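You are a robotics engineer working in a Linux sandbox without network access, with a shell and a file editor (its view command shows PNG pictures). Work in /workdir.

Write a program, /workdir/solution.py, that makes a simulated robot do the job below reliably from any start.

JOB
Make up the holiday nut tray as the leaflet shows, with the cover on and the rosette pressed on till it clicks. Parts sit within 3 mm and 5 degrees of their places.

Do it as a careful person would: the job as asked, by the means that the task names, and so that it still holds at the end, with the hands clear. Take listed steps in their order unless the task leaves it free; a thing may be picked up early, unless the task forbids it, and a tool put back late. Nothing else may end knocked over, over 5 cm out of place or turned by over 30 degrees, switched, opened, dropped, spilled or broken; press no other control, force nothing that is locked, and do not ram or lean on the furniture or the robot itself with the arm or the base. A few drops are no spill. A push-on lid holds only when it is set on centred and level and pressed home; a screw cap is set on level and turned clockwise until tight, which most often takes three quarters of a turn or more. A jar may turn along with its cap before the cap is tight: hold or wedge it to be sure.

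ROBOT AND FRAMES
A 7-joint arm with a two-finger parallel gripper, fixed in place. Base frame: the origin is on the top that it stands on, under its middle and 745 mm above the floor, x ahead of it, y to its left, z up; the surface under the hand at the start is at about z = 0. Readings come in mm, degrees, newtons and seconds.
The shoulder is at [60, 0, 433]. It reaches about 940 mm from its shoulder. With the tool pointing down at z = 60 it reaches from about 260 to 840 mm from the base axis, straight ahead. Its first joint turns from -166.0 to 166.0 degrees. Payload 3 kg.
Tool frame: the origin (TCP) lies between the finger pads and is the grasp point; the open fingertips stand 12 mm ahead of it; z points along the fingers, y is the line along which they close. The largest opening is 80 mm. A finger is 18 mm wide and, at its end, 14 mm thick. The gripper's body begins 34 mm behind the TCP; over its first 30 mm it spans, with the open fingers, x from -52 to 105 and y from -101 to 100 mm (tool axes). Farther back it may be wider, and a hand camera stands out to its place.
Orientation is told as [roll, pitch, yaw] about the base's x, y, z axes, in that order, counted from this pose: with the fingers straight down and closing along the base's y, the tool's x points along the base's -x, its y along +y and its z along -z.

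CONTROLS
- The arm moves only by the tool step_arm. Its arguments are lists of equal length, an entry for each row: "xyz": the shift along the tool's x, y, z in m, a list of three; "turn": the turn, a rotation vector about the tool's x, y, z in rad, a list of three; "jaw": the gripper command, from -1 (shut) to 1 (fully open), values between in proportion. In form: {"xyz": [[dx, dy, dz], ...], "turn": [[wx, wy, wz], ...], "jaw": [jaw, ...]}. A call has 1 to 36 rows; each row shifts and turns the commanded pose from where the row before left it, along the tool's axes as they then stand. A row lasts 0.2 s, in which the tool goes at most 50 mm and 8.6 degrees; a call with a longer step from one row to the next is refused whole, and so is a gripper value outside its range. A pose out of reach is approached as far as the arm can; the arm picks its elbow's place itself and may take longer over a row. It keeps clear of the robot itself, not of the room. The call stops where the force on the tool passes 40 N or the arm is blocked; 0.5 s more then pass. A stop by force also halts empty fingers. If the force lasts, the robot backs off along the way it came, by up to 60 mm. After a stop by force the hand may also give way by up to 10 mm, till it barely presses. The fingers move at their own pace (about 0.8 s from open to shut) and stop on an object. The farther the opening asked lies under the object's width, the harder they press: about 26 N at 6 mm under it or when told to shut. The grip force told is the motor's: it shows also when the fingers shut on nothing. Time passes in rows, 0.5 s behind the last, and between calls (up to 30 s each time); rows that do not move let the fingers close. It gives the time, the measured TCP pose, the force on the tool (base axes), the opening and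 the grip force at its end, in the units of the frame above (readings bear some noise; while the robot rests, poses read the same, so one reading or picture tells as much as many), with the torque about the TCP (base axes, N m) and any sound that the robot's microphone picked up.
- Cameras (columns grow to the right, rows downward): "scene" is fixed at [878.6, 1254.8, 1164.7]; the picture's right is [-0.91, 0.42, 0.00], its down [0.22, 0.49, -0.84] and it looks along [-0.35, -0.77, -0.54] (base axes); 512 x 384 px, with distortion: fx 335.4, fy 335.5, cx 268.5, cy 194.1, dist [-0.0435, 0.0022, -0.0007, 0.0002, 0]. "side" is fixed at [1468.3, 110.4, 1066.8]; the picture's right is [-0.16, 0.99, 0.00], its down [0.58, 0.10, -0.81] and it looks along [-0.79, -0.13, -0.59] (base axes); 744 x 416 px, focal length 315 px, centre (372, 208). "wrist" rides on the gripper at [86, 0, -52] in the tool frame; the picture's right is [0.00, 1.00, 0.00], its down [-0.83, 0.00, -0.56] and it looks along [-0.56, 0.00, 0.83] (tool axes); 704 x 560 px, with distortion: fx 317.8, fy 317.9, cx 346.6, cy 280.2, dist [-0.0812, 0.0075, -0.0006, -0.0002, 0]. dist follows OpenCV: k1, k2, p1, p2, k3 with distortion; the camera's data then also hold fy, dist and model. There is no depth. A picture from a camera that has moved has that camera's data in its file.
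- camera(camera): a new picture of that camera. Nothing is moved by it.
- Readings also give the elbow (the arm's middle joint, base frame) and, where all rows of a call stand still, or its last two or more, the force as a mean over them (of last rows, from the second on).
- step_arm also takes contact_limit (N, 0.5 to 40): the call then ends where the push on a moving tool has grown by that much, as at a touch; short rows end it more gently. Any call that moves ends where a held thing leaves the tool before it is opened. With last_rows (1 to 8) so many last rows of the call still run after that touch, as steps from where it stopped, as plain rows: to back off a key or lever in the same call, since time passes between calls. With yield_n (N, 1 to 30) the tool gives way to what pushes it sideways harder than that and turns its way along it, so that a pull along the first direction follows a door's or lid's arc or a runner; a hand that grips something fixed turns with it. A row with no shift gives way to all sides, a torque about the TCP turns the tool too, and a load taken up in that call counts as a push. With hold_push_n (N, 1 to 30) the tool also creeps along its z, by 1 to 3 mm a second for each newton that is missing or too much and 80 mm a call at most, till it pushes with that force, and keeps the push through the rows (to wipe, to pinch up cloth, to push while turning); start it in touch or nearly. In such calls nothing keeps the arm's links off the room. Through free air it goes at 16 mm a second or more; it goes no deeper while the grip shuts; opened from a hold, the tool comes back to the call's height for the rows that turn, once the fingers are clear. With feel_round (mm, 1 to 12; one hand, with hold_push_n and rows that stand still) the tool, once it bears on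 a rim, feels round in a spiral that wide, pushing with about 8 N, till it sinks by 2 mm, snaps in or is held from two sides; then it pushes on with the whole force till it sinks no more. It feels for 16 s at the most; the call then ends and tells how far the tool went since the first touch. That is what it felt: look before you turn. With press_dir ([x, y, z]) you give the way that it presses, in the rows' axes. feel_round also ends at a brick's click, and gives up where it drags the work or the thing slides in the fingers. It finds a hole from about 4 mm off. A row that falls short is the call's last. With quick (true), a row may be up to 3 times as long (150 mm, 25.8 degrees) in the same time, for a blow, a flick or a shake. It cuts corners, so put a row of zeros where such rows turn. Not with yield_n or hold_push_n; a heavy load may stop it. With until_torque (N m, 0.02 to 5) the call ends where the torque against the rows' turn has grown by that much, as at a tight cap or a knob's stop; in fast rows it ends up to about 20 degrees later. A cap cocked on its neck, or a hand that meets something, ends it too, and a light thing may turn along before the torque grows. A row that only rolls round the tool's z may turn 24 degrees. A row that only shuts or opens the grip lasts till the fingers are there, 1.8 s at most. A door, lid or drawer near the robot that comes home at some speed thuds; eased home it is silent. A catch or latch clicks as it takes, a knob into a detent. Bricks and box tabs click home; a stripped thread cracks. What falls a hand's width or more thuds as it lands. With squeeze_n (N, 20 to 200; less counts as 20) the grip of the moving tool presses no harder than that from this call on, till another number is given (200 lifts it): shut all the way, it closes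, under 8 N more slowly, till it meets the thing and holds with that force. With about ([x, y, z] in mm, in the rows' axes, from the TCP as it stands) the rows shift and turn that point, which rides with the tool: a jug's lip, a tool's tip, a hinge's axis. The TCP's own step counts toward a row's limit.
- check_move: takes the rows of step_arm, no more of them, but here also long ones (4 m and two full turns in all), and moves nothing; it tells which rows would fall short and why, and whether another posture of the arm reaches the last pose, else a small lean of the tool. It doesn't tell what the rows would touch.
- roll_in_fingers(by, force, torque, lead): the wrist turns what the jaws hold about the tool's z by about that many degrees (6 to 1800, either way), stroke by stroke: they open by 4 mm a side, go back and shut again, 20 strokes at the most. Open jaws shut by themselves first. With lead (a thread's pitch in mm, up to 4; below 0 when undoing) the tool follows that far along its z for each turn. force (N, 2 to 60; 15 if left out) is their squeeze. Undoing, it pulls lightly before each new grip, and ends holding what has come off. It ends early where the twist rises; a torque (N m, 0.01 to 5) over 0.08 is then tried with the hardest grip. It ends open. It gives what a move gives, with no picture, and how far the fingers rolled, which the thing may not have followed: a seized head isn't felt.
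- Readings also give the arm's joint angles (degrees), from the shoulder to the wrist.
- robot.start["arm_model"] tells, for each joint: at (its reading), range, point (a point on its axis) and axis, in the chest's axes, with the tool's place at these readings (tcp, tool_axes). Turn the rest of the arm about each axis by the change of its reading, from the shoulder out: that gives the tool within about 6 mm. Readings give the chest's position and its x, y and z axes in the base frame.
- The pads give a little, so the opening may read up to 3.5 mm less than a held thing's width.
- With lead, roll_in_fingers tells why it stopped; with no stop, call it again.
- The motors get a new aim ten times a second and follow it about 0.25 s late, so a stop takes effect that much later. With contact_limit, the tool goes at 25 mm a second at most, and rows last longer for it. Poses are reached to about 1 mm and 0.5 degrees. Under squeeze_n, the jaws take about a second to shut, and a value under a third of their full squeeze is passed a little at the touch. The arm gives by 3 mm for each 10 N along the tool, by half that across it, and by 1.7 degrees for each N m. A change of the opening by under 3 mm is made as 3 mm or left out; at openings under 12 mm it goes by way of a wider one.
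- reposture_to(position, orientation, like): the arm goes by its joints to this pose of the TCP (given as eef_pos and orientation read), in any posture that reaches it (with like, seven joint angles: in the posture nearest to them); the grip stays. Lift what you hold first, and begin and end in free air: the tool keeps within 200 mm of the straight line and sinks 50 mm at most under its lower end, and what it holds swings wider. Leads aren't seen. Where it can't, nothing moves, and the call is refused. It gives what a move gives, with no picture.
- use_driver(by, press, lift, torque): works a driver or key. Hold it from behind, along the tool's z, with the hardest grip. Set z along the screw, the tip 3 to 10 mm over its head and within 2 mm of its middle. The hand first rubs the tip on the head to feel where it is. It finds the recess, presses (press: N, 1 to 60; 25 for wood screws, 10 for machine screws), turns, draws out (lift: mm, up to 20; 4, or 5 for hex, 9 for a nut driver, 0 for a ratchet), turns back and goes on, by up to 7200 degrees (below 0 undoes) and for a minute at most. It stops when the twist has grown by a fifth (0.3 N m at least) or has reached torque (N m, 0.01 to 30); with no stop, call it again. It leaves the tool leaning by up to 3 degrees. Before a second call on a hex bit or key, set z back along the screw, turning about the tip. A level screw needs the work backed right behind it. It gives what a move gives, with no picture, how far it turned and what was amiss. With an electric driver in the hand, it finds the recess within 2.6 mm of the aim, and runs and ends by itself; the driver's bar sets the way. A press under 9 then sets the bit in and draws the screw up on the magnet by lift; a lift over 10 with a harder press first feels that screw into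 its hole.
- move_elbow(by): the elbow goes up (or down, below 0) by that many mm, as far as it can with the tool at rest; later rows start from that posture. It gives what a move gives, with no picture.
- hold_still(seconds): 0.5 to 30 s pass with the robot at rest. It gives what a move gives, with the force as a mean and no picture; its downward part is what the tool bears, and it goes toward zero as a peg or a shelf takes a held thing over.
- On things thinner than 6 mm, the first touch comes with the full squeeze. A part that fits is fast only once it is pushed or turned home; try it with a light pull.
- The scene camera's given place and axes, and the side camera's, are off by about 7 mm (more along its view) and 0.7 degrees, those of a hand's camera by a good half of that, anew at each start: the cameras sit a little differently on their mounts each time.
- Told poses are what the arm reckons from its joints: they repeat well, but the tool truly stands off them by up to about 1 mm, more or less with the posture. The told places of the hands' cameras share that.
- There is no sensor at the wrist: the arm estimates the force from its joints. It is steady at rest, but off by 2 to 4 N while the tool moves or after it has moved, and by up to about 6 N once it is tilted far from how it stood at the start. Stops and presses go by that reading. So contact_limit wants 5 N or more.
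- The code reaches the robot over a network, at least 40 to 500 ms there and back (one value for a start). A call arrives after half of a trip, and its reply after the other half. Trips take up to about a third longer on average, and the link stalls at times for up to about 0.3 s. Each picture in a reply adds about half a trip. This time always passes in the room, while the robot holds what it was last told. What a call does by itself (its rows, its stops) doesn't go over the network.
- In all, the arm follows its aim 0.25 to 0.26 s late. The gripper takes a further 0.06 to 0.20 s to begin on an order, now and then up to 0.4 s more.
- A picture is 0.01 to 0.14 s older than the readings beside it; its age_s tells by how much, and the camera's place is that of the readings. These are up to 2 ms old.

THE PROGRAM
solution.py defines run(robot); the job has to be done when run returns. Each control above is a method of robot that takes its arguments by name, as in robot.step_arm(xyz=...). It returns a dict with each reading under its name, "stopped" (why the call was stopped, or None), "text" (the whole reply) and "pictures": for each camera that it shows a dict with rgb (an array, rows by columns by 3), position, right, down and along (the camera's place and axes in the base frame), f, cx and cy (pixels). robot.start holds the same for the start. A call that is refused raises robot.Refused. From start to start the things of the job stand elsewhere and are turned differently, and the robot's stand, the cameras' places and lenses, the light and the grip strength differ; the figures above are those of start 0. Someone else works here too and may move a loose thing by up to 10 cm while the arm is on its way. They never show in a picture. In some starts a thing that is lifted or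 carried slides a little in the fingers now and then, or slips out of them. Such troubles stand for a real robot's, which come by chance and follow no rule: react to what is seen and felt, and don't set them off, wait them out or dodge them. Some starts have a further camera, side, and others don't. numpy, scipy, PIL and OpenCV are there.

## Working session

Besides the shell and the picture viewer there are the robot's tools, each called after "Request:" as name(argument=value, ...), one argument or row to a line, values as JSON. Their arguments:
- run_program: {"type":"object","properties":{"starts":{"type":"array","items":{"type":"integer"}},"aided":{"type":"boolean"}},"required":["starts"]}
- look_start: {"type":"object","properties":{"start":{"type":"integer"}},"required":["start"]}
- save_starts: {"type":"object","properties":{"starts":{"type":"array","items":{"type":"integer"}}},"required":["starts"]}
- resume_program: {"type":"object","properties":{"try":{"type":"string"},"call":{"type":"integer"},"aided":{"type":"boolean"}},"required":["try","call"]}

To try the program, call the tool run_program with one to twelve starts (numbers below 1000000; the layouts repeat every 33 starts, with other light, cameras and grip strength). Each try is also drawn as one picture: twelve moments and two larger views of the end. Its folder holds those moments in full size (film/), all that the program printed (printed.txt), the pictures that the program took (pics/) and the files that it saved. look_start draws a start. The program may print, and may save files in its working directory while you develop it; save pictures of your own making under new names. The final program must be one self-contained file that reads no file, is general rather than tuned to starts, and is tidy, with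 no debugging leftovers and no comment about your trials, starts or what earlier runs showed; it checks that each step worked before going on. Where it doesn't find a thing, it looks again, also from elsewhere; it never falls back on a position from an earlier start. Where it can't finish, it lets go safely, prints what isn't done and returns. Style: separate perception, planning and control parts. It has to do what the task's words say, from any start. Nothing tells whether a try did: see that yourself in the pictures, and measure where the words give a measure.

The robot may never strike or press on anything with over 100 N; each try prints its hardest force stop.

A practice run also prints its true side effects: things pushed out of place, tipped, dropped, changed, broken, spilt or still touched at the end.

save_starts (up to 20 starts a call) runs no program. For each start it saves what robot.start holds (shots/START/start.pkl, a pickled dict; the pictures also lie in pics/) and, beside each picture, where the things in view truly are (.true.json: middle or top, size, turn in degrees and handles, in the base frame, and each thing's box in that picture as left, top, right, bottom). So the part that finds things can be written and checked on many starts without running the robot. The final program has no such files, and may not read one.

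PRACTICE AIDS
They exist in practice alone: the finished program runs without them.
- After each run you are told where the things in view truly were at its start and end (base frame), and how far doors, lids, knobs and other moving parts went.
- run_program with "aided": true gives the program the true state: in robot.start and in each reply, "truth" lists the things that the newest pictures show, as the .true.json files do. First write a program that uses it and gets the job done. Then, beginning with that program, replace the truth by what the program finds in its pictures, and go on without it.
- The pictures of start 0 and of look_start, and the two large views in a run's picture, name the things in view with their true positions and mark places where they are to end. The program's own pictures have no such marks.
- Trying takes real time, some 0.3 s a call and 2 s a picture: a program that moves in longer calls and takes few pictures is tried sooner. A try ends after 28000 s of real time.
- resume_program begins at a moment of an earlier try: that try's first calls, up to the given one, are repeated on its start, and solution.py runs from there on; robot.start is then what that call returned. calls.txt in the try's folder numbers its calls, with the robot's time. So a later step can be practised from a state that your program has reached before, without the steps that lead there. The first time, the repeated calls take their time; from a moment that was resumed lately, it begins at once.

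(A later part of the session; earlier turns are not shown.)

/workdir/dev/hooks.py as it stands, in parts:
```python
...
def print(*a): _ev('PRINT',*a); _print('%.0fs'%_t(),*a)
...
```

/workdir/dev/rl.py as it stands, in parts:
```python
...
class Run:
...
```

```bash
cd /workdir; W=210 ./ev 014_start24 0 900 | head -36; cd dev; python3 -c "
from rl import *
R=Run('014_start24')
for n,name,kw,r in R.log['calls'][:16]: print(n,name[:6],r['eef_pos'],r['orientation'],r['contact_force'],r['ft_torque'],r['joint angles'] if 'joint angles' in r else '',(r['stopped'] or '')[:50])
" | sed 's/, /,/g'
```

```text
 554.7 #373 ASIDE tilt35->21 rosette cost69 [185,21,17,-53,32,0] -> [732,27,26,123,48,0] 66
 558.9 #376 fit rosette q0.77 [0.77] shown1.00 moved [-0.1,0.8,-1,3.5,0.2,0] err[0.4,0.6,-1.6] tilt 31.9/35
 558.9 #377 ASIDE tilt32->17 rosette cost63 [185,20,16,-52,32,0] -> [732,27,26,123,48,0] 66
 561.9 #379 stop row 12: the force on the tool passed its limit at 58 N (the readings are from a [237.7,61.9,23] F [-1.1,-1.8,1] gap 66.3
 566.6 #380 PRINT Step 15: the fingers met something on the way to the rosette.
 568.7 #382 ASIDE tilt32->19 rosette cost70 [185,20,16,-44,32,0] -> [732,27,26,123,48,0] 66
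 571.6 #385 fit rosette q0.73 [0.73] shown1.00 moved [0,0.2,-0.3,0.7,-0.1,0] err[0.4,0.5,-1.8] tilt 31.4/35
 571.6 #386 ASIDE tilt31->18 rosette cost69 [185,20,16,-44,32,0] -> [732,27,26,123,48,0] 66
 575.4 #388 stop row 13: the force on the tool passed its limit at 86 N (the readings are from a [237.9,63.4,23.1] F [0.8,-0.4,-1] gap 66.2
 580.1 #389 PRINT Step 15: the fingers met something on the way to the rosette.
 582.2 #391 ASIDE tilt31->20 rosette cost77 [185,20,16,-36,32,0] -> [732,27,26,123,48,0] 66
 586.3 #394 fit rosette q0.70 [0.7] shown1.00 moved [-0.5,0.1,-0.3,0.6,0,0] err[0,0.3,-2.2] tilt 30.9/35
 586.3 #395 ASIDE tilt31->19 rosette cost77 [185,20,15,-36,32,0] -> [732,27,26,123,48,0] 66
 590.2 #397 stop row 12: contact [238.2,62.7,23.2] F [-1.2,-1.1,1.9] gap 66.2
 595.0 #398 PRINT Step 15: the fingers met something on the way to the rosette.
 597.0 #400 check short (row 8: the arm would meet the robot's body; short by 1.0 m
 597.0 #401 check short (row 8: the arm would meet the robot's body
 597.0 #402 check short (row 9: the arm would meet the robot's body; short by 4.0 mm a
 597.0 #403 check short (row 8: the arm would meet the robo
 597.0 #404 ASIDE tilt31->24 rosette cost95 [185,20,15,-36,40,0] -> [732,27,26,123,48,0] 66
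 600.9 #407 fit rosette q0.73 [0.73] shown1.00 moved [1.7,-0.8,2.5,-3.4,0.7,0] err[0.9,0.3,0.5] tilt 33.2/34
 600.9 #408 ASIDE tilt33->26 rosette cost94 [186,21,17,123,-16,0] -> [762,21,26,-21,-24,0] 66
 610.7 #411 fit rosette q0.84 [0.84] shown1.00 moved [-0.9,-0.4,0.3,1.9,3.2,0] err[0.4,-0.3,1] tilt 29.7/34
 610.7 #412 check short (row 16: joint 6,7 at its end (1 is at the shoulder); short by 28.0 mm a
 610.7 #413 ASIDE tilt30->23 rosette cost87 [185,20,17,132,-8,0] -> [732,27,26,-27,-16,0] 66
 614.9 #415 stop row 13: contact [234,64.4,21.5] F [0.6,-1.4,-0.6] gap 66.3
 619.9 #416 PRINT Step 15: the fingers met something on the way to the rosette.
 621.8 #418 ASIDE tilt30->22 rosette cost84 [185,20,18,124,-16,0] -> [762,21,26,-21,-24,0] 66
 624.9 #421 fit rosette q0.83 [0.83] shown1.00 moved [0.1,0.1,0.1,0,0.3,0] err[0.6,-0.1,1.1] tilt 29.5/34
 624.9 #422 ASIDE tilt30->22 rosette cost84 [185,20,18,124,-16,0] -> [762,21,26,-21,-24,0] 66
 627.9 #424 stop row 13: contact [234.2,64.4,22.2] F [0.3,0.8,0.2] gap 66.2
 633.1 #425 PRINT Step 15: the fingers met something on the way to the rosette.
 635.0 #427 ASIDE tilt30->17 rosette cost89 [185,20,16,132,0,0] -> [732,27,26,-27,-16,0] 66
 638.9 #430 fit rosette q0.87 [0.87] shown1.00 moved [-0.6,0.2,-0.1,-1.2,-1.3,0] err[-0.1,0.2,0.5] tilt 31.3/34
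 638.9 #431 check short
 638.9 #432 ASIDE tilt31->24 rosette cost93 [185,21,17,131,-16,0] -> [762,21,26,-21,-24,0] 66
375 step_a [271.4,41.0,88.7] [-0.2,31.5,-32.3] [0.6,-1.1,0.2] [0.06,-0.06,-0.19] [19.3,21.3,-10.1,162.3,49.8,31.8,-9.1] 
378 step_a [258.2,49.3,62.8] [-0.2,31.6,-32.3] [-1.0,-1.7,0.2] [0.08,-0.12,-0.19] [17.2,27.6,-4.8,160.6,58.2,28.3,-15.2] 
379 step_a [237.7,61.9,23.0] [-0.4,31.6,-32.3] [-1.1,-1.8,1.0] [0.15,-0.11,-0.15] [13.9,37.5,2.7,156.8,70.4,22.7,-24.6] stopped in row 12: the force on the tool passed it
380 step_a [258.7,50.1,62.8] [0.0,32.0,-32.1] [-1.6,0.7,-2.9] [-0.07,-0.03,0.01] [16.6,27.6,-4.4,160.5,57.7,28.6,-15.0] 
381 step_a [257.5,49.2,130.5] [0.0,32.0,-32.2] [-1.1,-1.7,-2.0] [0.13,-0.19,-0.24] [20.7,9.0,-12.6,168.7,40.3,35.2,0.2] 
384 step_a [274.4,47.0,87.3] [0.2,31.9,-24.0] [-0.2,-0.9,-1.4] [0.03,-0.03,-0.1] [19.7,21.8,-8.8,161.4,42.7,31.7,-8.6] 
387 step_a [260.3,52.8,62.6] [0.2,31.9,-24.0] [-0.4,-1.3,-1.3] [0.21,-0.06,-0.11] [17.4,27.5,-3.7,160.4,50.2,27.4,-13.8] 
388 step_a [237.9,63.4,23.1] [-0.3,31.8,-24.2] [0.8,-0.4,-1.0] [-0.01,0.09,-0.08] [15.0,37.4,3.2,157.1,62.0,21.1,-22.3] stopped in row 13: the force on the tool passed it
389 step_a [259.3,52.4,62.4] [0.2,31.9,-24.0] [-0.8,-0.6,-1.9] [0.06,0.04,0.0] [18.3,27.7,-4.4,160.3,50.9,27.6,-14.4] 
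390 step_a [260.1,52.0,129.7] [0.2,31.8,-23.9] [-0.3,-1.7,-2.4] [0.07,0.11,-0.06] [22.8,9.6,-12.9,167.7,34.6,35.4,-0.5] 
393 step_a [276.6,52.4,87.3] [0.1,32.1,-16.3] [-1.1,-0.9,-1.3] [-0.02,0.0,0.06] [22.1,22.0,-9.1,160.7,36.7,31.9,-8.1] 
396 step_a [260.7,56.5,62.2] [0.1,32.0,-15.8] [-0.7,-1.0,0.4] [-0.08,-0.06,0.12] [19.8,27.7,-4.1,160.1,43.0,27.0,-12.8] 
397 step_a [238.2,62.7,23.2] [-0.1,32.0,-15.9] [-1.2,-1.1,1.9] [-0.01,-0.21,-0.05] [16.4,37.3,2.8,157.5,53.0,20.1,-20.2] stopped in row 12: the force on the tool changed b
398 step_a [260.5,56.5,62.0] [0.1,32.0,-15.8] [-1.7,-2.0,-2.1] [0.09,-0.09,-0.24] [20.6,27.8,-4.7,160.0,43.7,27.3,-13.3] 
399 step_a [260.1,56.0,130.2] [0.1,32.0,-15.8] [-0.5,-0.9,-2.1] [0.12,0.02,-0.17] [25.3,9.8,-13.3,167.1,28.8,36.0,-0.9] 
406 step_a [285.3,49.3,80.3] [0.2,40.0,-16.0] [-2.2,-1.7,0.4] [-0.11,-0.31,-0.07] [20.4,27.0,-11.3,153.9,32.0,42.2,-7.3] 
```

View /workdir/runs/014_start24/film.png

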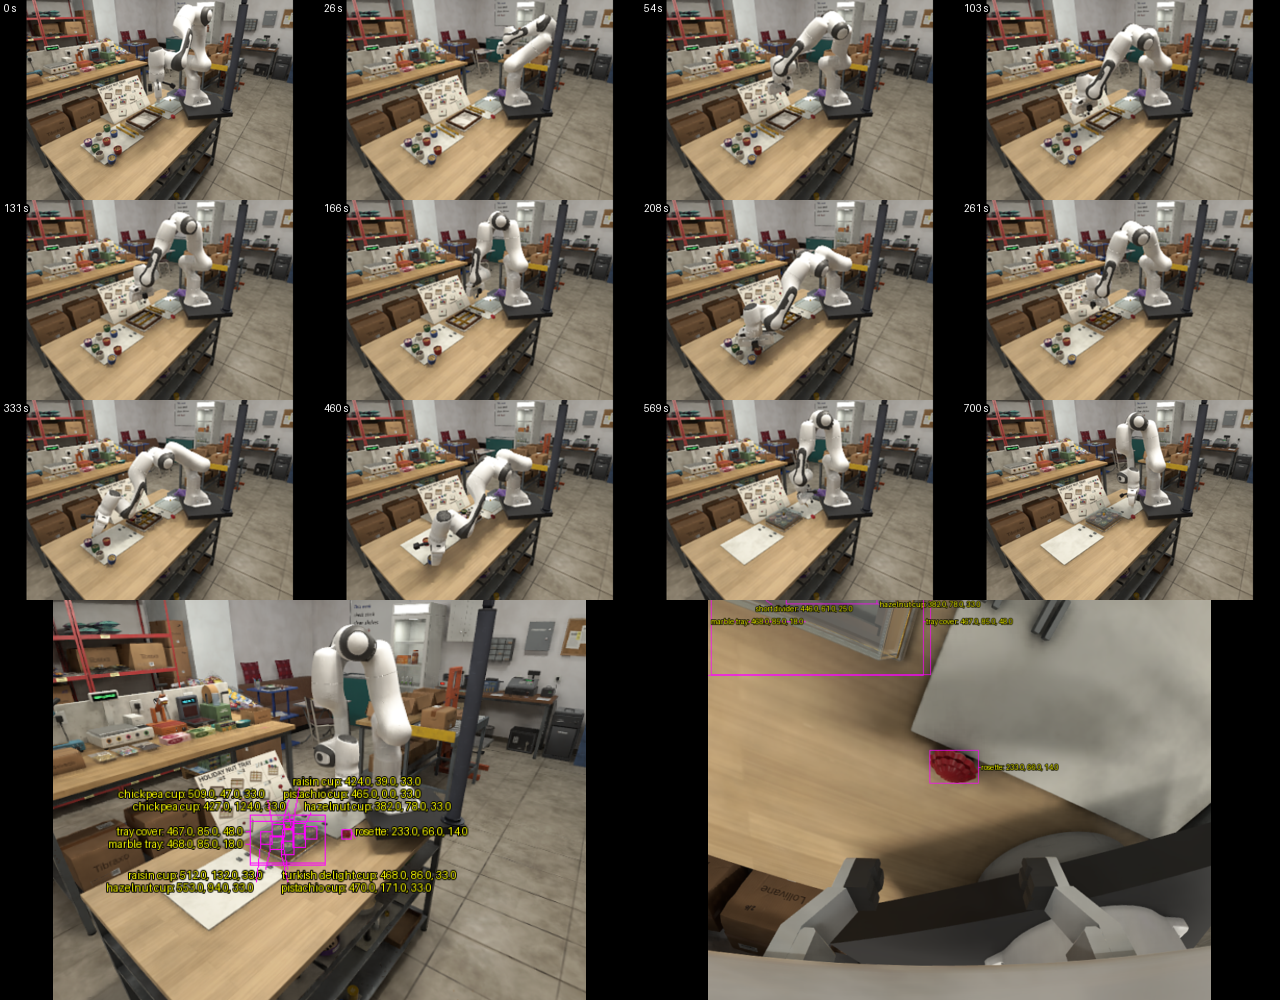

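```bash
cd /workdir && wc -l src/*.py && cat src/00_head.py
```

```text
  289 src/00_head.py
  316 src/10_vision.py
  322 src/20_detect.py
  178 src/25_eyes.py
  370 src/30_planning.py
   85 src/40_control.py
  417 src/50_job.py
 1977 total
"""Makes up the holiday nut tray as its leaflet shows.

The file has five parts: the parts' shapes, perception (wrist camera), planning,
control, and the job's steps. Lengths are in mm and angles in degrees. A pose is
a 4x4 matrix; a part's own frame has its origin in the middle of its foot and z up.
"""
import collections
import functools
import itertools

import cv2
import numpy as np
from scipy import ndimage
from scipy.spatial.transform import Rotation

# =============================================================================
# The parts and the robot
# =============================================================================

# The leaflet's three rows of cups, which run along the long dividers.
CUP_ROWS = (("red", "blue", "green"), ("white", "purple", "white"), ("green", "blue", "red"))

TRAY_SLAB = (111.0, 100.5)          # half sizes of the marble slab
TRAY_OUTSIDE = (104.7, 94.1)        # and of the wooden frame on it
TRAY_INSIDE = (95.8, 85.3)
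TRAY_FLOOR, TRAY_TOP = 14.0, 36.0
CELL = (64.0, 57.0)

DIVIDER_LENGTH = {"long": 198.2, "short": 177.5}
DIVIDER_HEIGHT, DIVIDER_THICKNESS = 22.0, 3.0
BOARD_TOP = 8.0

CUP_RADIUS, CUP_HEIGHT, CUP_MOUTH = 23.7, 38.0, 20.3
CUP_PROFILE = ((19.4, 0), (21.8, 11), (23.2, 22), (CUP_RADIUS, CUP_HEIGHT))    # radius, height
COVER_HALF, COVER_HEIGHT = (108.3, 97.8), 44.3
KNOB_RADIUS, KNOB_TOP, PEG_RADIUS, PEG_TOP = 8.7, 60.0, 3.5, 67.0
ROSETTE_RADIUS, ROSETTE_HEIGHT = 21.0, 22.0
ROSETTE_PROFILE = ((20.4, 10), (20.4, 12.2), (13.8, 17), (8, 20.5), (3, ROSETTE_HEIGHT))     # its head
LEAFLET_SIZE, LEAFLET_LEAN = (420.0, 305.0), 30.0

SHOULDER = np.array([60.0, 0.0, 433.0])
BASE_PLATE = ((-215.0, 148.0), (-132.0, 132.0), (69.0, 101.0))
FULL_OPENING = 80.0
FINGERTIP = 12.0                    # how far the fingertips stand ahead of the TCP
UP = np.array([0.0, 0.0, 1.0])
HAND_DOWN = np.diag([-1.0, 1.0, -1.0, 1.0])


def name(thing):
    return f"{thing.variety} {thing.kind}".strip()


class Part:
    """A thing of the job: its kind, its variety (colour or length) and its pose."""

    def __init__(self, kind, variety, pose):
        self.kind, self.variety, self.pose = kind, variety, pose
        self.placed = False

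    def __str__(self):
        return name(self)

    @property
    def height(self):
        return {"tray": TRAY_TOP, "divider": DIVIDER_HEIGHT, "cup": CUP_HEIGHT,
                "cover": PEG_TOP, "rosette": ROSETTE_HEIGHT}[self.kind]

    @property
    def middle(self):
        return moved(self.pose, [0, 0, self.height / 2])

    @property
    def is_round(self):
        return self.kind in ("cup", "rosette")

    @property
    def has_fallen(self):
        return self.is_round and tilt(self.pose) > (25 if self.kind == "cup" else 10)


class Scene:
    """What is known of the table: the parts found so far and the leaflet's pose and width."""

    def __init__(self):
        self.parts, self.tray, self.leaflet = [], None, None
        self.free_spots = []            # level places from which a cup has been taken

    def all(self, kind, variety):
        return [part for part in self.parts if (part.kind, part.variety) == (kind, variety)]

    def move(self, part, pose):
        """Gives a part a new pose. What has been placed goes along with the tray."""
        if part is self.tray:
            for other in self.parts:
                if other.placed:
                    other.pose = pose @ inverse(part.pose) @ other.pose
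        part.pose = pose


def shift(x=0.0, y=0.0, z=0.0):
    pose = np.eye(4)
    pose[:3, 3] = x, y, z
    return pose


def turn(x=0.0, y=0.0, z=0.0):
    """The turn given by a rotation vector in degrees."""
    pose = np.eye(4)
    pose[:3, :3] = cv2.Rodrigues(np.radians([x, y, z]).astype(float))[0]
    return pose


def inverse(pose):
    back = np.eye(4)
    back[:3, :3] = pose[:3, :3].T
    back[:3, 3] = -pose[:3, :3].T @ pose[:3, 3]
    return back


def moved(pose, points):
    return np.asarray(points, float) @ pose[:3, :3].T + pose[:3, 3]


def turn_vector(pose):
    return Rotation.from_matrix(pose[:3, :3]).as_rotvec(degrees=True)


def heading(vector):
    return np.degrees(np.arctan2(vector[1], vector[0]))


def tilt(pose):
    return np.degrees(np.arccos(np.clip(pose[2, 2], -1, 1)))


def wrapped(angle, low=-180.0):
    return (angle - low) % 360.0 + low


def length(vector):
    return np.linalg.norm(vector, axis=-1)


def unit(vector):
    return vector / np.maximum(length(vector), 1e-9)[..., None]


def levelled(pose, z=0.0):
    return shift(*pose[:2, 3], z) @ turn(z=heading(pose[:3, 0]))


def tool_pose(position, yaw, pitch=0.0, roll=0.0):
    """A positive pitch swings the fingers toward the camera's side and raises the camera."""
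    return shift(*position) @ turn(z=yaw) @ turn(y=pitch) @ turn(x=roll) @ HAND_DOWN


def tool_angles(pose):
    """Yaw, pitch and roll of a tool pose."""
    return Rotation.from_matrix((pose @ HAND_DOWN)[:3, :3]).as_euler("ZYX", degrees=True)


def blend(start, goal, share):
    """The pose that lies this share of the straight way from start to goal."""
    pose = start @ turn(*(share * turn_vector(inverse(start) @ goal)))
    pose[:3, 3] = start[:3, 3] + share * (goal[:3, 3] - start[:3, 3])
    return pose


Step = collections.namedtuple("Step", "kind variety seat")


def leaflet_steps():
    """The parts in the leaflet's order, each with its pose in the tray's frame."""
    steps = [Step("divider", "long", shift(0, side * CELL[1] / 2, TRAY_FLOOR)) for side in (1, -1)]
    steps += [Step("divider", "short", shift(side * CELL[0] / 2, 0, TRAY_FLOOR) @ turn(z=90))
              for side in (-1, 1)]
    steps += [Step("cup", colour, shift((column - 1) * CELL[0], (1 - row) * CELL[1], TRAY_FLOOR))
              for row, colours in enumerate(CUP_ROWS) for column, colour in enumerate(colours)]
    return steps + [Step("cover", "", shift(z=TRAY_FLOOR)),
                    Step("rosette", "", shift(z=TRAY_FLOOR + KNOB_TOP))]


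def ring(radius, z, count):
    angle = np.arange(count) * 2 * np.pi / count
    return np.c_[radius * np.cos(angle), radius * np.sin(angle), np.full(count, float(z))]


def segment(start, end, spacing):
    start, end = np.asarray(start, float), np.asarray(end, float)
    return np.linspace(start, end, max(2, int(length(end - start) / spacing) + 1))


def corners(half, z):
    return [(half[0], half[1], z), (-half[0], half[1], z), (-half[0], -half[1], z),
            (half[0], -half[1], z)]


def rectangle(half, z, spacing):
    loop = corners(half, z)
    return np.vstack([segment(loop[i - 1], loop[i], spacing) for i in range(4)])


def box_corners(boxes):
    return np.array([corner for box in boxes for corner in itertools.product(*box)])


def box_distance(boxes, points):
    """Each point's signed distance from the nearest of the boxes."""
    middles, halves = boxes.mean(axis=2), (boxes[..., 1] - boxes[..., 0]) / 2
    outside = [np.abs(points[:, i] - middles[:, [i]]) - halves[:, [i]] for i in range(3)]
    inside = np.minimum(functools.reduce(np.maximum, outside), 0)
    return (np.sqrt(sum(np.maximum(side, 0) ** 2 for side in outside)) + inside).min(axis=0)


@functools.lru_cache(16)
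def hand_boxes(opening):
    """The gripper as boxes (x, y, z ranges in the tool frame), the fingers first."""
    gap = opening / 2
    boxes = []
    for near, far, x, z in ((0, 14, 9, (-8, FINGERTIP)), (3, 21, 10, (-20, -8)),
                            (8, 27, 11, (-34, -20))):
        boxes += [((-x, x), (gap + near, gap + far), z), ((-x, x), (-gap - far, -gap - near), z)]
    boxes += [((-22, 22), (-101, 101), (-50, -34)), ((-32, 32), (-101, 101), (-105, -50)),
              ((-52, -22), (-18, 18), (-90, -43)), ((68, 117), (-23, 23), (-90, -38)),
              ((30, 90), (-10, 10), (-120, -65)), ((-52, 52), (-52, 52), (-290, -105))]
    return np.array(boxes, float)


def base_blocks():
    """The robot's plate and its column, each as points on its surface."""
    (x0, x1), (y0, y1), (z0, z1) = BASE_PLATE
    half, middle = np.array([x1 - x0, y1 - y0]) / 2, [(x0 + x1) / 2, 0, 0]
    plate = [rectangle(half, z, 8) + middle for z in (z0, (z0 + z1) / 2, z1)]
    plate += [rectangle(half - inset, z1, 12) + middle for inset in (15, 30, 45)]
    column = [ring(75, z, 36) + [SHOULDER[0], 0, 0] for z in np.arange(z1, SHOULDER[2], 25)]
    return np.vstack(plate), np.vstack(column)


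BASE_BLOCKS = base_blocks()


def part_blocks(part):
    """What of a part is not transparent, as convex sets of points in its own frame."""
    if part.kind == "tray":
        loops = np.array([corners(half, z) for half in (TRAY_OUTSIDE, TRAY_INSIDE)
                          for z in (TRAY_FLOOR, TRAY_TOP)])
        return [np.vstack([loops[:, i - 1], loops[:, i]]) for i in range(4)]
    if part.kind == "divider":
        return [box_corners(part_boxes(part))]
    profile = {"cup": CUP_PROFILE, "rosette": ROSETTE_PROFILE,
               "cover": ((KNOB_RADIUS, COVER_HEIGHT), (KNOB_RADIUS, PEG_TOP))}[part.kind]
    return [np.vstack([ring(radius, z, 20) for radius, z in profile])]


def part_boxes(part):
    """A part that can be carried, as boxes in its own frame."""
    if part.kind == "divider":
        half = DIVIDER_LENGTH[part.variety] / 2
        return np.array([((-half, half), (-1.5, 1.5), (0, DIVIDER_HEIGHT))])
    if part.kind == "cover":
        x, y = COVER_HALF
        return np.array([((-x, x), (-y, y), (0, COVER_HEIGHT))])
    radius = CUP_RADIUS if part.kind == "cup" else ROSETTE_RADIUS
    wide, narrow = 0.92 * radius, 0.5 * radius
    return np.array([((-wide, wide), (-narrow, narrow), (0, part.height)),
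                     ((-narrow, narrow), (-wide, wide), (0, part.height))])


def part_points(part):
    """Points on the surfaces of a part that the hand could touch, in the base frame."""
    if part.kind == "cup":
        points = [ring(CUP_RADIUS, 38, 24), ring(CUP_RADIUS, 24, 24), ring(21, 11, 20),
                  ring(19, 0, 20), ring(11, 38, 6), ring(9, 0, 5)]
    elif part.kind == "rosette":
        points = [ring(radius, z, 16) for radius, z in ((8, 0), *ROSETTE_PROFILE)]
    elif part.kind == "divider":
        half = DIVIDER_LENGTH[part.variety] / 2
        points = [segment((-half, 0, z), (half, 0, z), 6) for z in (0, 11, DIVIDER_HEIGHT)]
    elif part.kind == "tray":
        points = [rectangle(TRAY_OUTSIDE, TRAY_TOP, 6), rectangle(TRAY_INSIDE, TRAY_TOP, 6),
                  rectangle(TRAY_OUTSIDE, 24, 8), rectangle(TRAY_SLAB, TRAY_FLOOR, 8)]
        points += [rectangle(np.multiply(TRAY_INSIDE, share), TRAY_FLOOR, 12)
                   for share in np.linspace(0.1, 0.9, 7)]
    else:
        points = [rectangle(COVER_HALF, z, 8) for z in (0, 22, COVER_HEIGHT)]
        points += [rectangle(np.multiply(COVER_HALF, share), COVER_HEIGHT, 11)
                   for share in np.linspace(0.12, 0.89, 8)]
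        points += [ring(KNOB_RADIUS, KNOB_TOP, 10), ring(PEG_RADIUS, PEG_TOP, 3)]
    return moved(part.pose, np.vstack(points))
```

```bash
cd /workdir && cat src/50_job.py
```

```text
# =============================================================================
# The job
# =============================================================================

ATTEMPTS = 10
SAFE_TIPS = 60.0                    # fingertips above this height pass over the small parts


class Setback(Exception):
    """Something did not work, and is to be tried again."""


class Job:
    """Carries out the leaflet's steps and checks each of them."""

    def __init__(self, robot):
        self.arm, self.scene = Arm(robot), Scene()
        self.camera = Camera(robot.start["pictures"]["wrist"], self.arm.pose)
        self.eyes = Eyes(self.camera, self.scene)
        self.steps = leaflet_steps()
        self.fitted = {}                # the number of a step: the part that is in its seat
        self.held = self.hold = None    # the part in the hand, and its pose in the tool frame
        self.came_by = []               # the poses by which it was lifted
        self.taken = None               # the part that was taken for the present step
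        self.dropped = False            # whether that one has yet to be looked for
        self.failed_grips = []

    # ---- moving ------------------------------------------------------------

    def move(self, poses, **options):
        """Follows the poses. False if the arm stopped short."""
        arrived = self.arm.follow(poses, **options)
        self.check_grip()
        return arrived

    def check_grip(self):
        """Notes where the held part is now; a setback if it is no longer in the fingers."""
        part = self.held
        if part is not None:
            part.pose = self.arm.pose @ self.hold
            if self.arm.gap < HANDLING[part.kind].least or "left" in str(self.arm.state["stopped"]):
                self.held, self.dropped = None, True
                part.pose = levelled(part.pose, BOARD_TOP)
                raise Setback(f"the {part} slipped out of the fingers")

    def straight(self, goal, step=30.0, **options):
        return self.move(paced([self.arm.aim, goal], step), **options)

    def travel(self, goal):
        """Goes to a pose by a way that touches nothing. False if there is none."""
        obstacles = Obstacles(self.scene, [self.held])
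        found = ways(self.arm.aim, goal, obstacles, self.arm.opening, self.held, self.hold)
        for poses in itertools.islice(found, 3):
            if self.arm.reaches(thinned(poses, 30)):
                if self.move(paced(poses, 45 if self.held is None else 28) + [goal]):
                    self.arm.raise_elbow()
                    return True
                if self.arm.state["stopped"]:
                    raise Setback(f"the arm was stopped: {self.arm.state['stopped']}")
                return length(self.arm.pose[:3, 3] - goal[:3, 3]) < 10
        return False

    def rise(self):
        """Takes the hand, and what it holds, straight up out from among the parts."""
        if self.held is not None:
            goal = raised(self.held, self.arm.aim, self.hold, CARRY_BOTTOM + 25)
        else:
            goal = shift(z=max(0.0, 130 - self.arm.aim[2, 3])) @ self.arm.aim
        self.straight(goal, 15)

    # ---- looking -----------------------------------------------------------

    def look(self):
        return View(self.camera, self.arm.picture(), self.arm.gap)

    def look_at(self, target, swivel, distance=290.0, pitch=12.0):
        """A list with a view of the target from this side, or none if that is out of reach."""
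        obstacles = Obstacles(self.scene, [self.held])
        for pose in view_poses(target, swivel, self.camera.mount, distance, pitch):
            if obstacles.way_clearance([pose], self.arm.opening, self.held, self.hold) > 15 \
                    and self.travel(pose):
                return [self.look()]
        return []

    def survey(self, further=0):
        poses = survey_poses(further)
        self.straight(shift(z=max(0.0, poses[0][2, 3] - self.arm.aim[2, 3])) @ self.arm.aim, 45)
        return [self.look() for pose in poses if self.travel(pose)]

    def get_bearings(self):
        """Finds the tray, the leaflet, the camera's true seat and then all the parts."""
        views = []
        for further in range(3):
            views += self.survey(further)
            sights = [(view, view.clear()) for view in views]
            self.scene.leaflet = find_leaflet(sights)
            if self.scene.tray is None:
                views += self.study_tray(sights)
            if self.scene.tray is not None and self.eyes.take_stock(views):
                return
        if self.scene.tray is None:
            raise Setback("the tray was not found")

    def study_tray(self, sights):
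        """Finds the tray and calibrates the camera on it. Gives the views taken for that."""
        pose = find_tray(sights, WORK_AREA)
        if pose is None:
            return []
        tray = Part("tray", "", facing_leaflet(pose, self.scene.leaflet))
        self.scene.parts.append(tray)
        close = [view for swivel in (185, 100, 15, -70) for view in self.look_at(tray.middle, swivel)]
        wide = [view for view, _ in showing(sights, tray.middle, 60)]
        if calibrate(self.camera, close, wide, tray):
            self.scene.tray = tray
            balance_white(self.camera, close, tray)
            for view in close + [view for view, _ in sights]:
                view.maps.clear()
            self.scene.leaflet = find_leaflet([(view, view.clear()) for view, _ in sights])
        else:
            self.scene.parts.remove(tray)
        return close

    def locate(self, part, view):
        """Makes sure where a part is. True if this view told that, False if it took a search."""
        if self.eyes.track(part, [view]) or self.eyes.recognise(part, [view], area_round(part.middle, 200)):
            return True
        print(f"The {part} is not where it was; looking for it.")
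        self.search(part)
        return False

    def search(self, part):
        """Looks for a part round its last place from several sides, then all over the table."""
        spot, views = part.middle, []
        for swivels in ((180, 90, 0), (-70, 135)):
            views += [view for swivel in swivels for view in self.look_at(spot, swivel, 290)]
            if self.eyes.recognise(part, views, area_round(spot, 200)):
                return
        if self.held is not None or not self.eyes.recognise(part, self.survey(1), WORK_AREA):
            raise Setback(f"the {part} was not found")

    # ---- taking a part -----------------------------------------------------

    def seat(self, step):
        """Where the step's part belongs. The rosette goes on the cover's peg as that stands."""
        if step.kind == "rosette":
            return self.scene.all("cover", "")[0].pose @ shift(z=KNOB_TOP)
        return self.scene.tray.pose @ step.seat

    def plan(self, step, parts):
        """The best way that the arm can follow to bring one of these parts to its seat.

        Where there is none, it is a way to stand one of them on a free spot first.
        """
        def direct(part):
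            if part.has_fallen:
                return []
            return pick_plans(self.scene, part, self.seat(step), self.arm.aim, self.camera.mount)

        for planner in (direct, lambda part: aside_plans(self.scene, part, self.arm.aim)):
            refused = list(self.failed_grips)
            for plan in sorted((plan for part in parts for plan in planner(part)), key=lambda plan: plan.cost):
                if len(refused) < 25 and not any(is_alike(plan.tool, other) for other in refused):
                    if self.arm.reaches(rehearsal(self.arm.aim, plan)):
                        return plan
                    refused.append(plan.tool)
        self.failed_grips = []
        if not self.make_room(60):
            self.search(parts[0])
        raise Setback(f"no way was found to take the {name(step)}")

    def approach(self, step):
        """Brings the hand in front of a part for this step and gives the plan to take it."""
        if self.dropped:
            self.search(self.taken)
            self.dropped = False
        parts = [part for part in self.scene.all(step.kind, step.variety)
                 if not part.placed and self.taken in (None, part)]
        if not parts:
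            self.eyes.take_stock(self.survey(1))
            raise Setback(f"no {name(step)} was at hand")
        plan, standoff = self.plan(step, parts), shift(z=-HANDLING[step.kind].standoff)
        for _ in range(4):
            self.arm.opening = plan.opening
            if not self.travel(plan.tool @ standoff):
                self.failed_grips.append(plan.tool)
                break
            view = self.look()
            in_view = self.locate(plan.part, view)
            if in_view:
                self.eyes.check_neighbours(plan.part, view)
            plan = self.plan(step, [plan.part])
            change = inverse(self.arm.aim) @ plan.tool @ standoff
            if in_view and length(change[:3, 3]) < 30 and length(turn_vector(change)) < 25:
                return plan
        raise Setback(f"the hand did not get to the {plan.part}")

    def pick(self, step):
        """Takes a part for this step and lifts it. Gives the plan that it was taken by."""
        plan = self.approach(step)
        part, handling = plan.part, HANDLING[step.kind]
        self.arm.opening = plan.opening
        near = plan.tool @ shift(z=-np.clip(SAFE_TIPS + FINGERTIP - plan.tool[2, 3], 26, 55))
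        self.move(paced([self.arm.aim, plan.tool @ shift(z=-0.8 * handling.standoff), near], 25))
        self.straight(plan.tool, 5, contact_limit=7)
        if length(self.arm.pose[:3, 3] - plan.tool[:3, 3]) > 3.5:
            self.failed_grips.append(plan.tool)
            self.straight(near, 15)
            raise Setback(f"the fingers met something on the way to the {part}")
        self.arm.set_opening(0)
        if not handling.least < self.arm.gap < handling.release - 6:
            self.arm.set_opening(plan.opening)
            raise Setback(f"the fingers did not close on the {part}")
        if part.kind == "cup" and self.taken is None and tilt(part.pose) < 1 and part.pose[2, 3] < 11:
            self.scene.free_spots.append(part.pose[:3, 3])
        self.held = self.taken = part
        self.hold = inverse(plan.grip)
        way = lifting_way(part, self.arm.aim, self.hold, self.arm.gap, Obstacles(self.scene, [part]))
        self.came_by = [pose @ self.hold for pose in [self.arm.aim, *way]]
        for pose in way:
            if not self.straight(pose, 12):
                raise Setback(f"the {part} did not come up freely")
        return plan

    def stand_aside(self, plan):
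        """Lets the held part go on a free spot, from where it is taken again."""
        part, landing = self.held, plan.release @ self.hold
        if not self.travel(shift(z=55) @ plan.release):
            self.put_back()
            raise Setback(f"the {part} could not be brought to a free spot")
        if self.straight(shift(z=12) @ plan.release, 12, contact_limit=7):
            self.straight(shift(z=-3) @ plan.release, 2.5, contact_limit=6)
        self.release(plan.opening)
        self.dropped = tilt(landing) > 30
        part.pose = landing if self.dropped else levelled(landing, part_points(part)[:, 2].min())
        self.straight(self.arm.aim @ shift(z=-RETREAT), 12)
        self.rise()

    # ---- putting it in its seat --------------------------------------------

    def hover(self, step):
        """Brings the held part over its seat and gives the pose that it is to have there."""
        part = self.held
        base = self.scene.all("cover", "")[0] if step.kind == "rosette" else self.scene.tray
        measured = False
        for _ in range(5):
            options = placings(part, inverse(self.hold), self.seat(step), Obstacles(self.scene, [part]))
            options.sort(key=lambda o: o[0] + 3 * swing(self.arm.aim, o[1] @ inverse(self.hold)))
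            for _, target in options[:8]:
                over = target @ shift(z=HOVER[step.kind]) @ inverse(self.hold)
                change = inverse(self.arm.aim) @ over
                if measured and length(change[:3, 3]) < 12 and length(turn_vector(change)) < 12:
                    return target
                if self.travel(over):
                    break
            else:
                break
            view = self.look()
            self.measure_hold(view)
            if part.kind == "cover" and not self.eyes.track(base, [view]):
                self.put_back()
                self.locate(base, self.look())
                raise Setback("the tray had moved")
            measured = self.locate(base, view)
        raise Setback(f"the {part} could not be brought over its place")

    def measure_hold(self, view):
        part = self.held
        fit = self.eyes.in_hand(part, view)
        if fit.quality < 0.7 * GOOD_FIT[part.kind]:
            print(f"The {part} does not show clearly in the fingers.")
        else:
            change = motion_of(inverse(part.pose) @ fit.pose)
            if part.kind == "divider":
                change *= [1, 0, 1, 0, 1, 0]    # the pads keep it in their plane
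            part.pose = part.pose @ motion(change)
            self.hold = inverse(self.arm.pose) @ part.pose

    def place(self, step):
        """Puts the held part into its seat and lets go. True if it clicked home."""
        part, handling = self.held, HANDLING[step.kind]
        target = self.hover(step)
        first, *middle, last = [target @ pose @ inverse(self.hold) for pose in entry_way(part)]
        self.straight(first, 12, contact_limit=8)
        self.arm.trim(first)
        if step.kind == "rosette":
            self.straight(middle[0], 1.5, contact_limit=6)
            if "snap" not in self.arm.sounds:
                self.arm.press(28, 4)
                self.check_grip()
        elif step.kind == "divider":
            if not self.straight(middle[0], 4, contact_limit=10):
                middle[1] = shift(z=(self.arm.aim - middle[0])[2, 3]) @ middle[1]
            self.straight(middle[1], 2)
            if self.move(paced([self.arm.aim, *middle[2:]], 4), contact_limit=12):
                self.straight(last, 2.5, contact_limit=9)
        elif self.straight(middle[0], 5, contact_limit=7):
            self.straight(last, 2.5, contact_limit=7)
        clicked = "snap" in self.arm.sounds
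        if (inverse(target) @ part.pose)[2, 3] > (9 if step.kind == "divider" else 4) and not clicked:
            raise Setback(f"the {part} caught on the way into its place")
        self.release(handling.release)
        part.pose = target
        self.straight(self.arm.aim @ shift(z=-RETREAT), 12)
        return clicked

    def release(self, opening):
        self.held = None
        self.arm.set_opening(opening)

    def put_back(self):
        """Sets the held part down where it was taken from."""
        part, hold = self.held, self.hold
        way = [pose @ inverse(hold) for pose in reversed(self.came_by)]
        if self.travel(way[0]):
            self.move(paced([self.arm.aim, *way[1:], shift(z=-3) @ way[-1]], 4), contact_limit=7)
        else:
            self.straight(shift(z=-part_points(part)[:, 2].min()) @ self.arm.aim, 4, contact_limit=7)
        self.release(HANDLING[part.kind].release)
        self.rise()

    def is_seated(self, part, step):
        """Looks whether a part that was just let go is in its seat; at a divider from the side."""
        swivel = polar(self.arm.aim)[3]
        if part.kind == "divider":
            swivels = sorted((swivel + 75, swivel - 75), key=lambda other: abs(other - 60))
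        else:
            swivels = swivel, swivel + (50 if swivel < 60 else -50)
        for other in swivels:
            views = self.look_at(part.middle, other, 160 if part.is_round else 230,
                                 -4 if part.kind == "divider" else 8)
            if views and self.locate(self.scene.tray, views[0]) \
                    and self.eyes.sits(part, self.seat(step), views):
                return True
        return False

    # ---- the whole job -----------------------------------------------------

    def make_room(self, farthest):
        """Draws the tray away from the robot's base, if it stands too close. True if it did."""
        tray = self.scene.tray
        for touch, pull in itertools.islice(towing_plans(self.scene, farthest), 6):
            start, end = shift(*(-8 * unit(pull))) @ touch, shift(*pull) @ touch
            self.arm.opening = TOWING_OPENING
            if self.travel(start @ shift(z=-80)) and self.arm.reaches([start, end]):
                before = tray.middle
                if not self.locate(tray, self.look()) or length(tray.middle - before) > 4:
                    return self.make_room(farthest)
                if self.straight(start, 8, contact_limit=7):
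                    self.straight(end, 1.5)
                    self.scene.move(tray, shift(*(self.arm.pose - touch)[:2, 3]) @ tray.pose)
                    self.straight(shift(*(-5 * unit(pull))) @ self.arm.aim, 5)
                self.rise()
                self.locate(tray, self.look())
                return True
        return False

    def carry_out(self, number):
        step = self.steps[number]
        self.taken, self.failed_grips = None, []
        for _ in range(ATTEMPTS):
            try:
                if self.held is None:
                    plan = self.pick(step)
                    if plan.aside:
                        self.stand_aside(plan)
                        continue
                part = self.held
                clicked = self.place(step)
                if self.is_seated(part, step) and (clicked or step.kind != "rosette"):
                    part.placed, self.fitted[number] = True, part
                    return
                print(f"The {part} does not sit right.")
            except Setback as setback:
                print(f"Step {number + 1}: {setback}.")
                self.rise()
        raise Setback(f"the {name(step)} could not be put in its place")

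    def review_cups(self):
        """Looks over the filled tray, and puts back into its cell any cup that has shifted."""
        tray = self.scene.tray
        for _ in range(3):
            views = self.look_at(tray.middle, 150, 220, 20) + self.look_at(tray.middle, 60, 220, 20)
            if not views or not self.locate(tray, views[-1]):
                continue
            shifted = [number for number, part in self.fitted.items() if part.kind == "cup"
                       and not self.eyes.sits(part, self.seat(self.steps[number]), views)]
            for number in shifted:
                print(f"The {self.fitted[number]} has shifted.")
                self.fitted.pop(number).placed = False
                self.carry_out(number)
            if not shifted:
                return

    def do_all(self):
        self.get_bearings()
        self.make_room(40)
        for number, step in enumerate(self.steps):
            if step.kind == "cover":
                self.review_cups()
            self.carry_out(number)

    def withdraw(self):
        """Puts back what is still held and takes the hand clear."""
        if self.held is not None:
            self.put_back()
        self.straight(shift(z=max(0.0, 220 - self.arm.aim[2, 3])) @ self.arm.aim)


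def run(robot):
    job = Job(robot)
    try:
        job.do_all()
    except (Setback, robot.Refused) as setback:
        print(f"Stopping: {setback}.")
    job.withdraw()
    left = [name(step) for number, step in enumerate(job.steps) if number not in job.fitted]
    print("Not done: " + ", ".join(left) + "." if left else "The tray is made up.")
```

```bash
cd /workdir && cat src/40_control.py
```

```text
# =============================================================================
# Control
# =============================================================================

MAX_ROWS = 36


class Arm:
    """Moves the tool through poses and keeps track of the commanded pose."""

    def __init__(self, robot):
        self.robot, self.state = robot, robot.start
        self.aim = self.pose
        self.opening = FULL_OPENING
        self.sounds = ""

    @property
    def pose(self):
        roll, pitch, yaw = self.state["orientation"]
        return tool_pose(self.state["eef_pos"], yaw, pitch, roll)

    @property
    def gap(self):
        return self.state["finger_gap"]

    def rows(self, poses):
        steps = [inverse(a) @ b for a, b in zip([self.aim] + poses, poses)]
        return dict(xyz=[(step[:3, 3] / 1000).tolist() for step in steps],
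                    turn=[np.radians(turn_vector(step)).tolist() for step in steps],
                    jaw=[2 * self.opening / FULL_OPENING - 1] * len(steps))

    def reaches(self, poses):
        """Whether the arm can follow these poses from where it stands."""
        try:
            reply = self.robot.check_move(**self.rows(poses))
        except self.robot.Refused:
            return False
        return "fall short" not in reply["text"]

    def follow(self, poses, **options):
        """Runs one row for each pose. True if the tool got to the last one unstopped."""
        self.sounds = ""
        for first in range(0, len(poses), MAX_ROWS):
            chunk = poses[first:first + MAX_ROWS]
            self.state = self.robot.step_arm(**self.rows(chunk), **options)
            self.sounds += str(self.state.get("heard") or "")
            miss = inverse(chunk[-1]) @ self.pose
            if self.state["stopped"] or length(miss[:3, 3]) > 5 or length(turn_vector(miss)) > 3:
                self.aim = self.pose
                return False
            self.aim = blend(chunk[-1], self.pose, 0.15)
        return True

    def straight(self, goal, step=40.0, **options):
        return self.follow(paced([self.aim, goal], step), **options)

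    def set_opening(self, opening):
        self.opening = float(np.clip(opening, 0, FULL_OPENING))
        self.follow([self.aim])

    def trim(self, goal):
        """Brings the measured pose as close to the goal as the joints resolve."""
        for _ in range(2):
            miss = inverse(self.pose) @ goal
            if length((goal - self.pose)[:2, 3]) < 0.7 and length(turn_vector(miss)) < 0.45:
                break
            if not self.straight(self.aim @ blend(np.eye(4), miss, 0.7)):
                return
        self.aim = goal

    def press(self, force, feel_round):
        """Presses down, feeling round for the hole where the part bears on its rim."""
        self.follow([self.aim] * 6, hold_push_n=force, feel_round=feel_round,
                    press_dir=(-UP @ self.aim[:3, :3]).tolist())
        self.aim = self.pose

    def raise_elbow(self):
        """Brings the elbow back up where it has swung far out to the side."""
        side = unit(np.cross(UP, moved(self.pose, [0, 0, -FLANGE_TO_TCP]) - SHOULDER))
        if abs((self.state["elbow"] - SHOULDER) @ side) > 220:
            self.state = self.robot.move_elbow(by=200)
            self.aim = self.pose

    def picture(self):
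        return self.robot.camera(camera="wrist")["pictures"]["wrist"]
```

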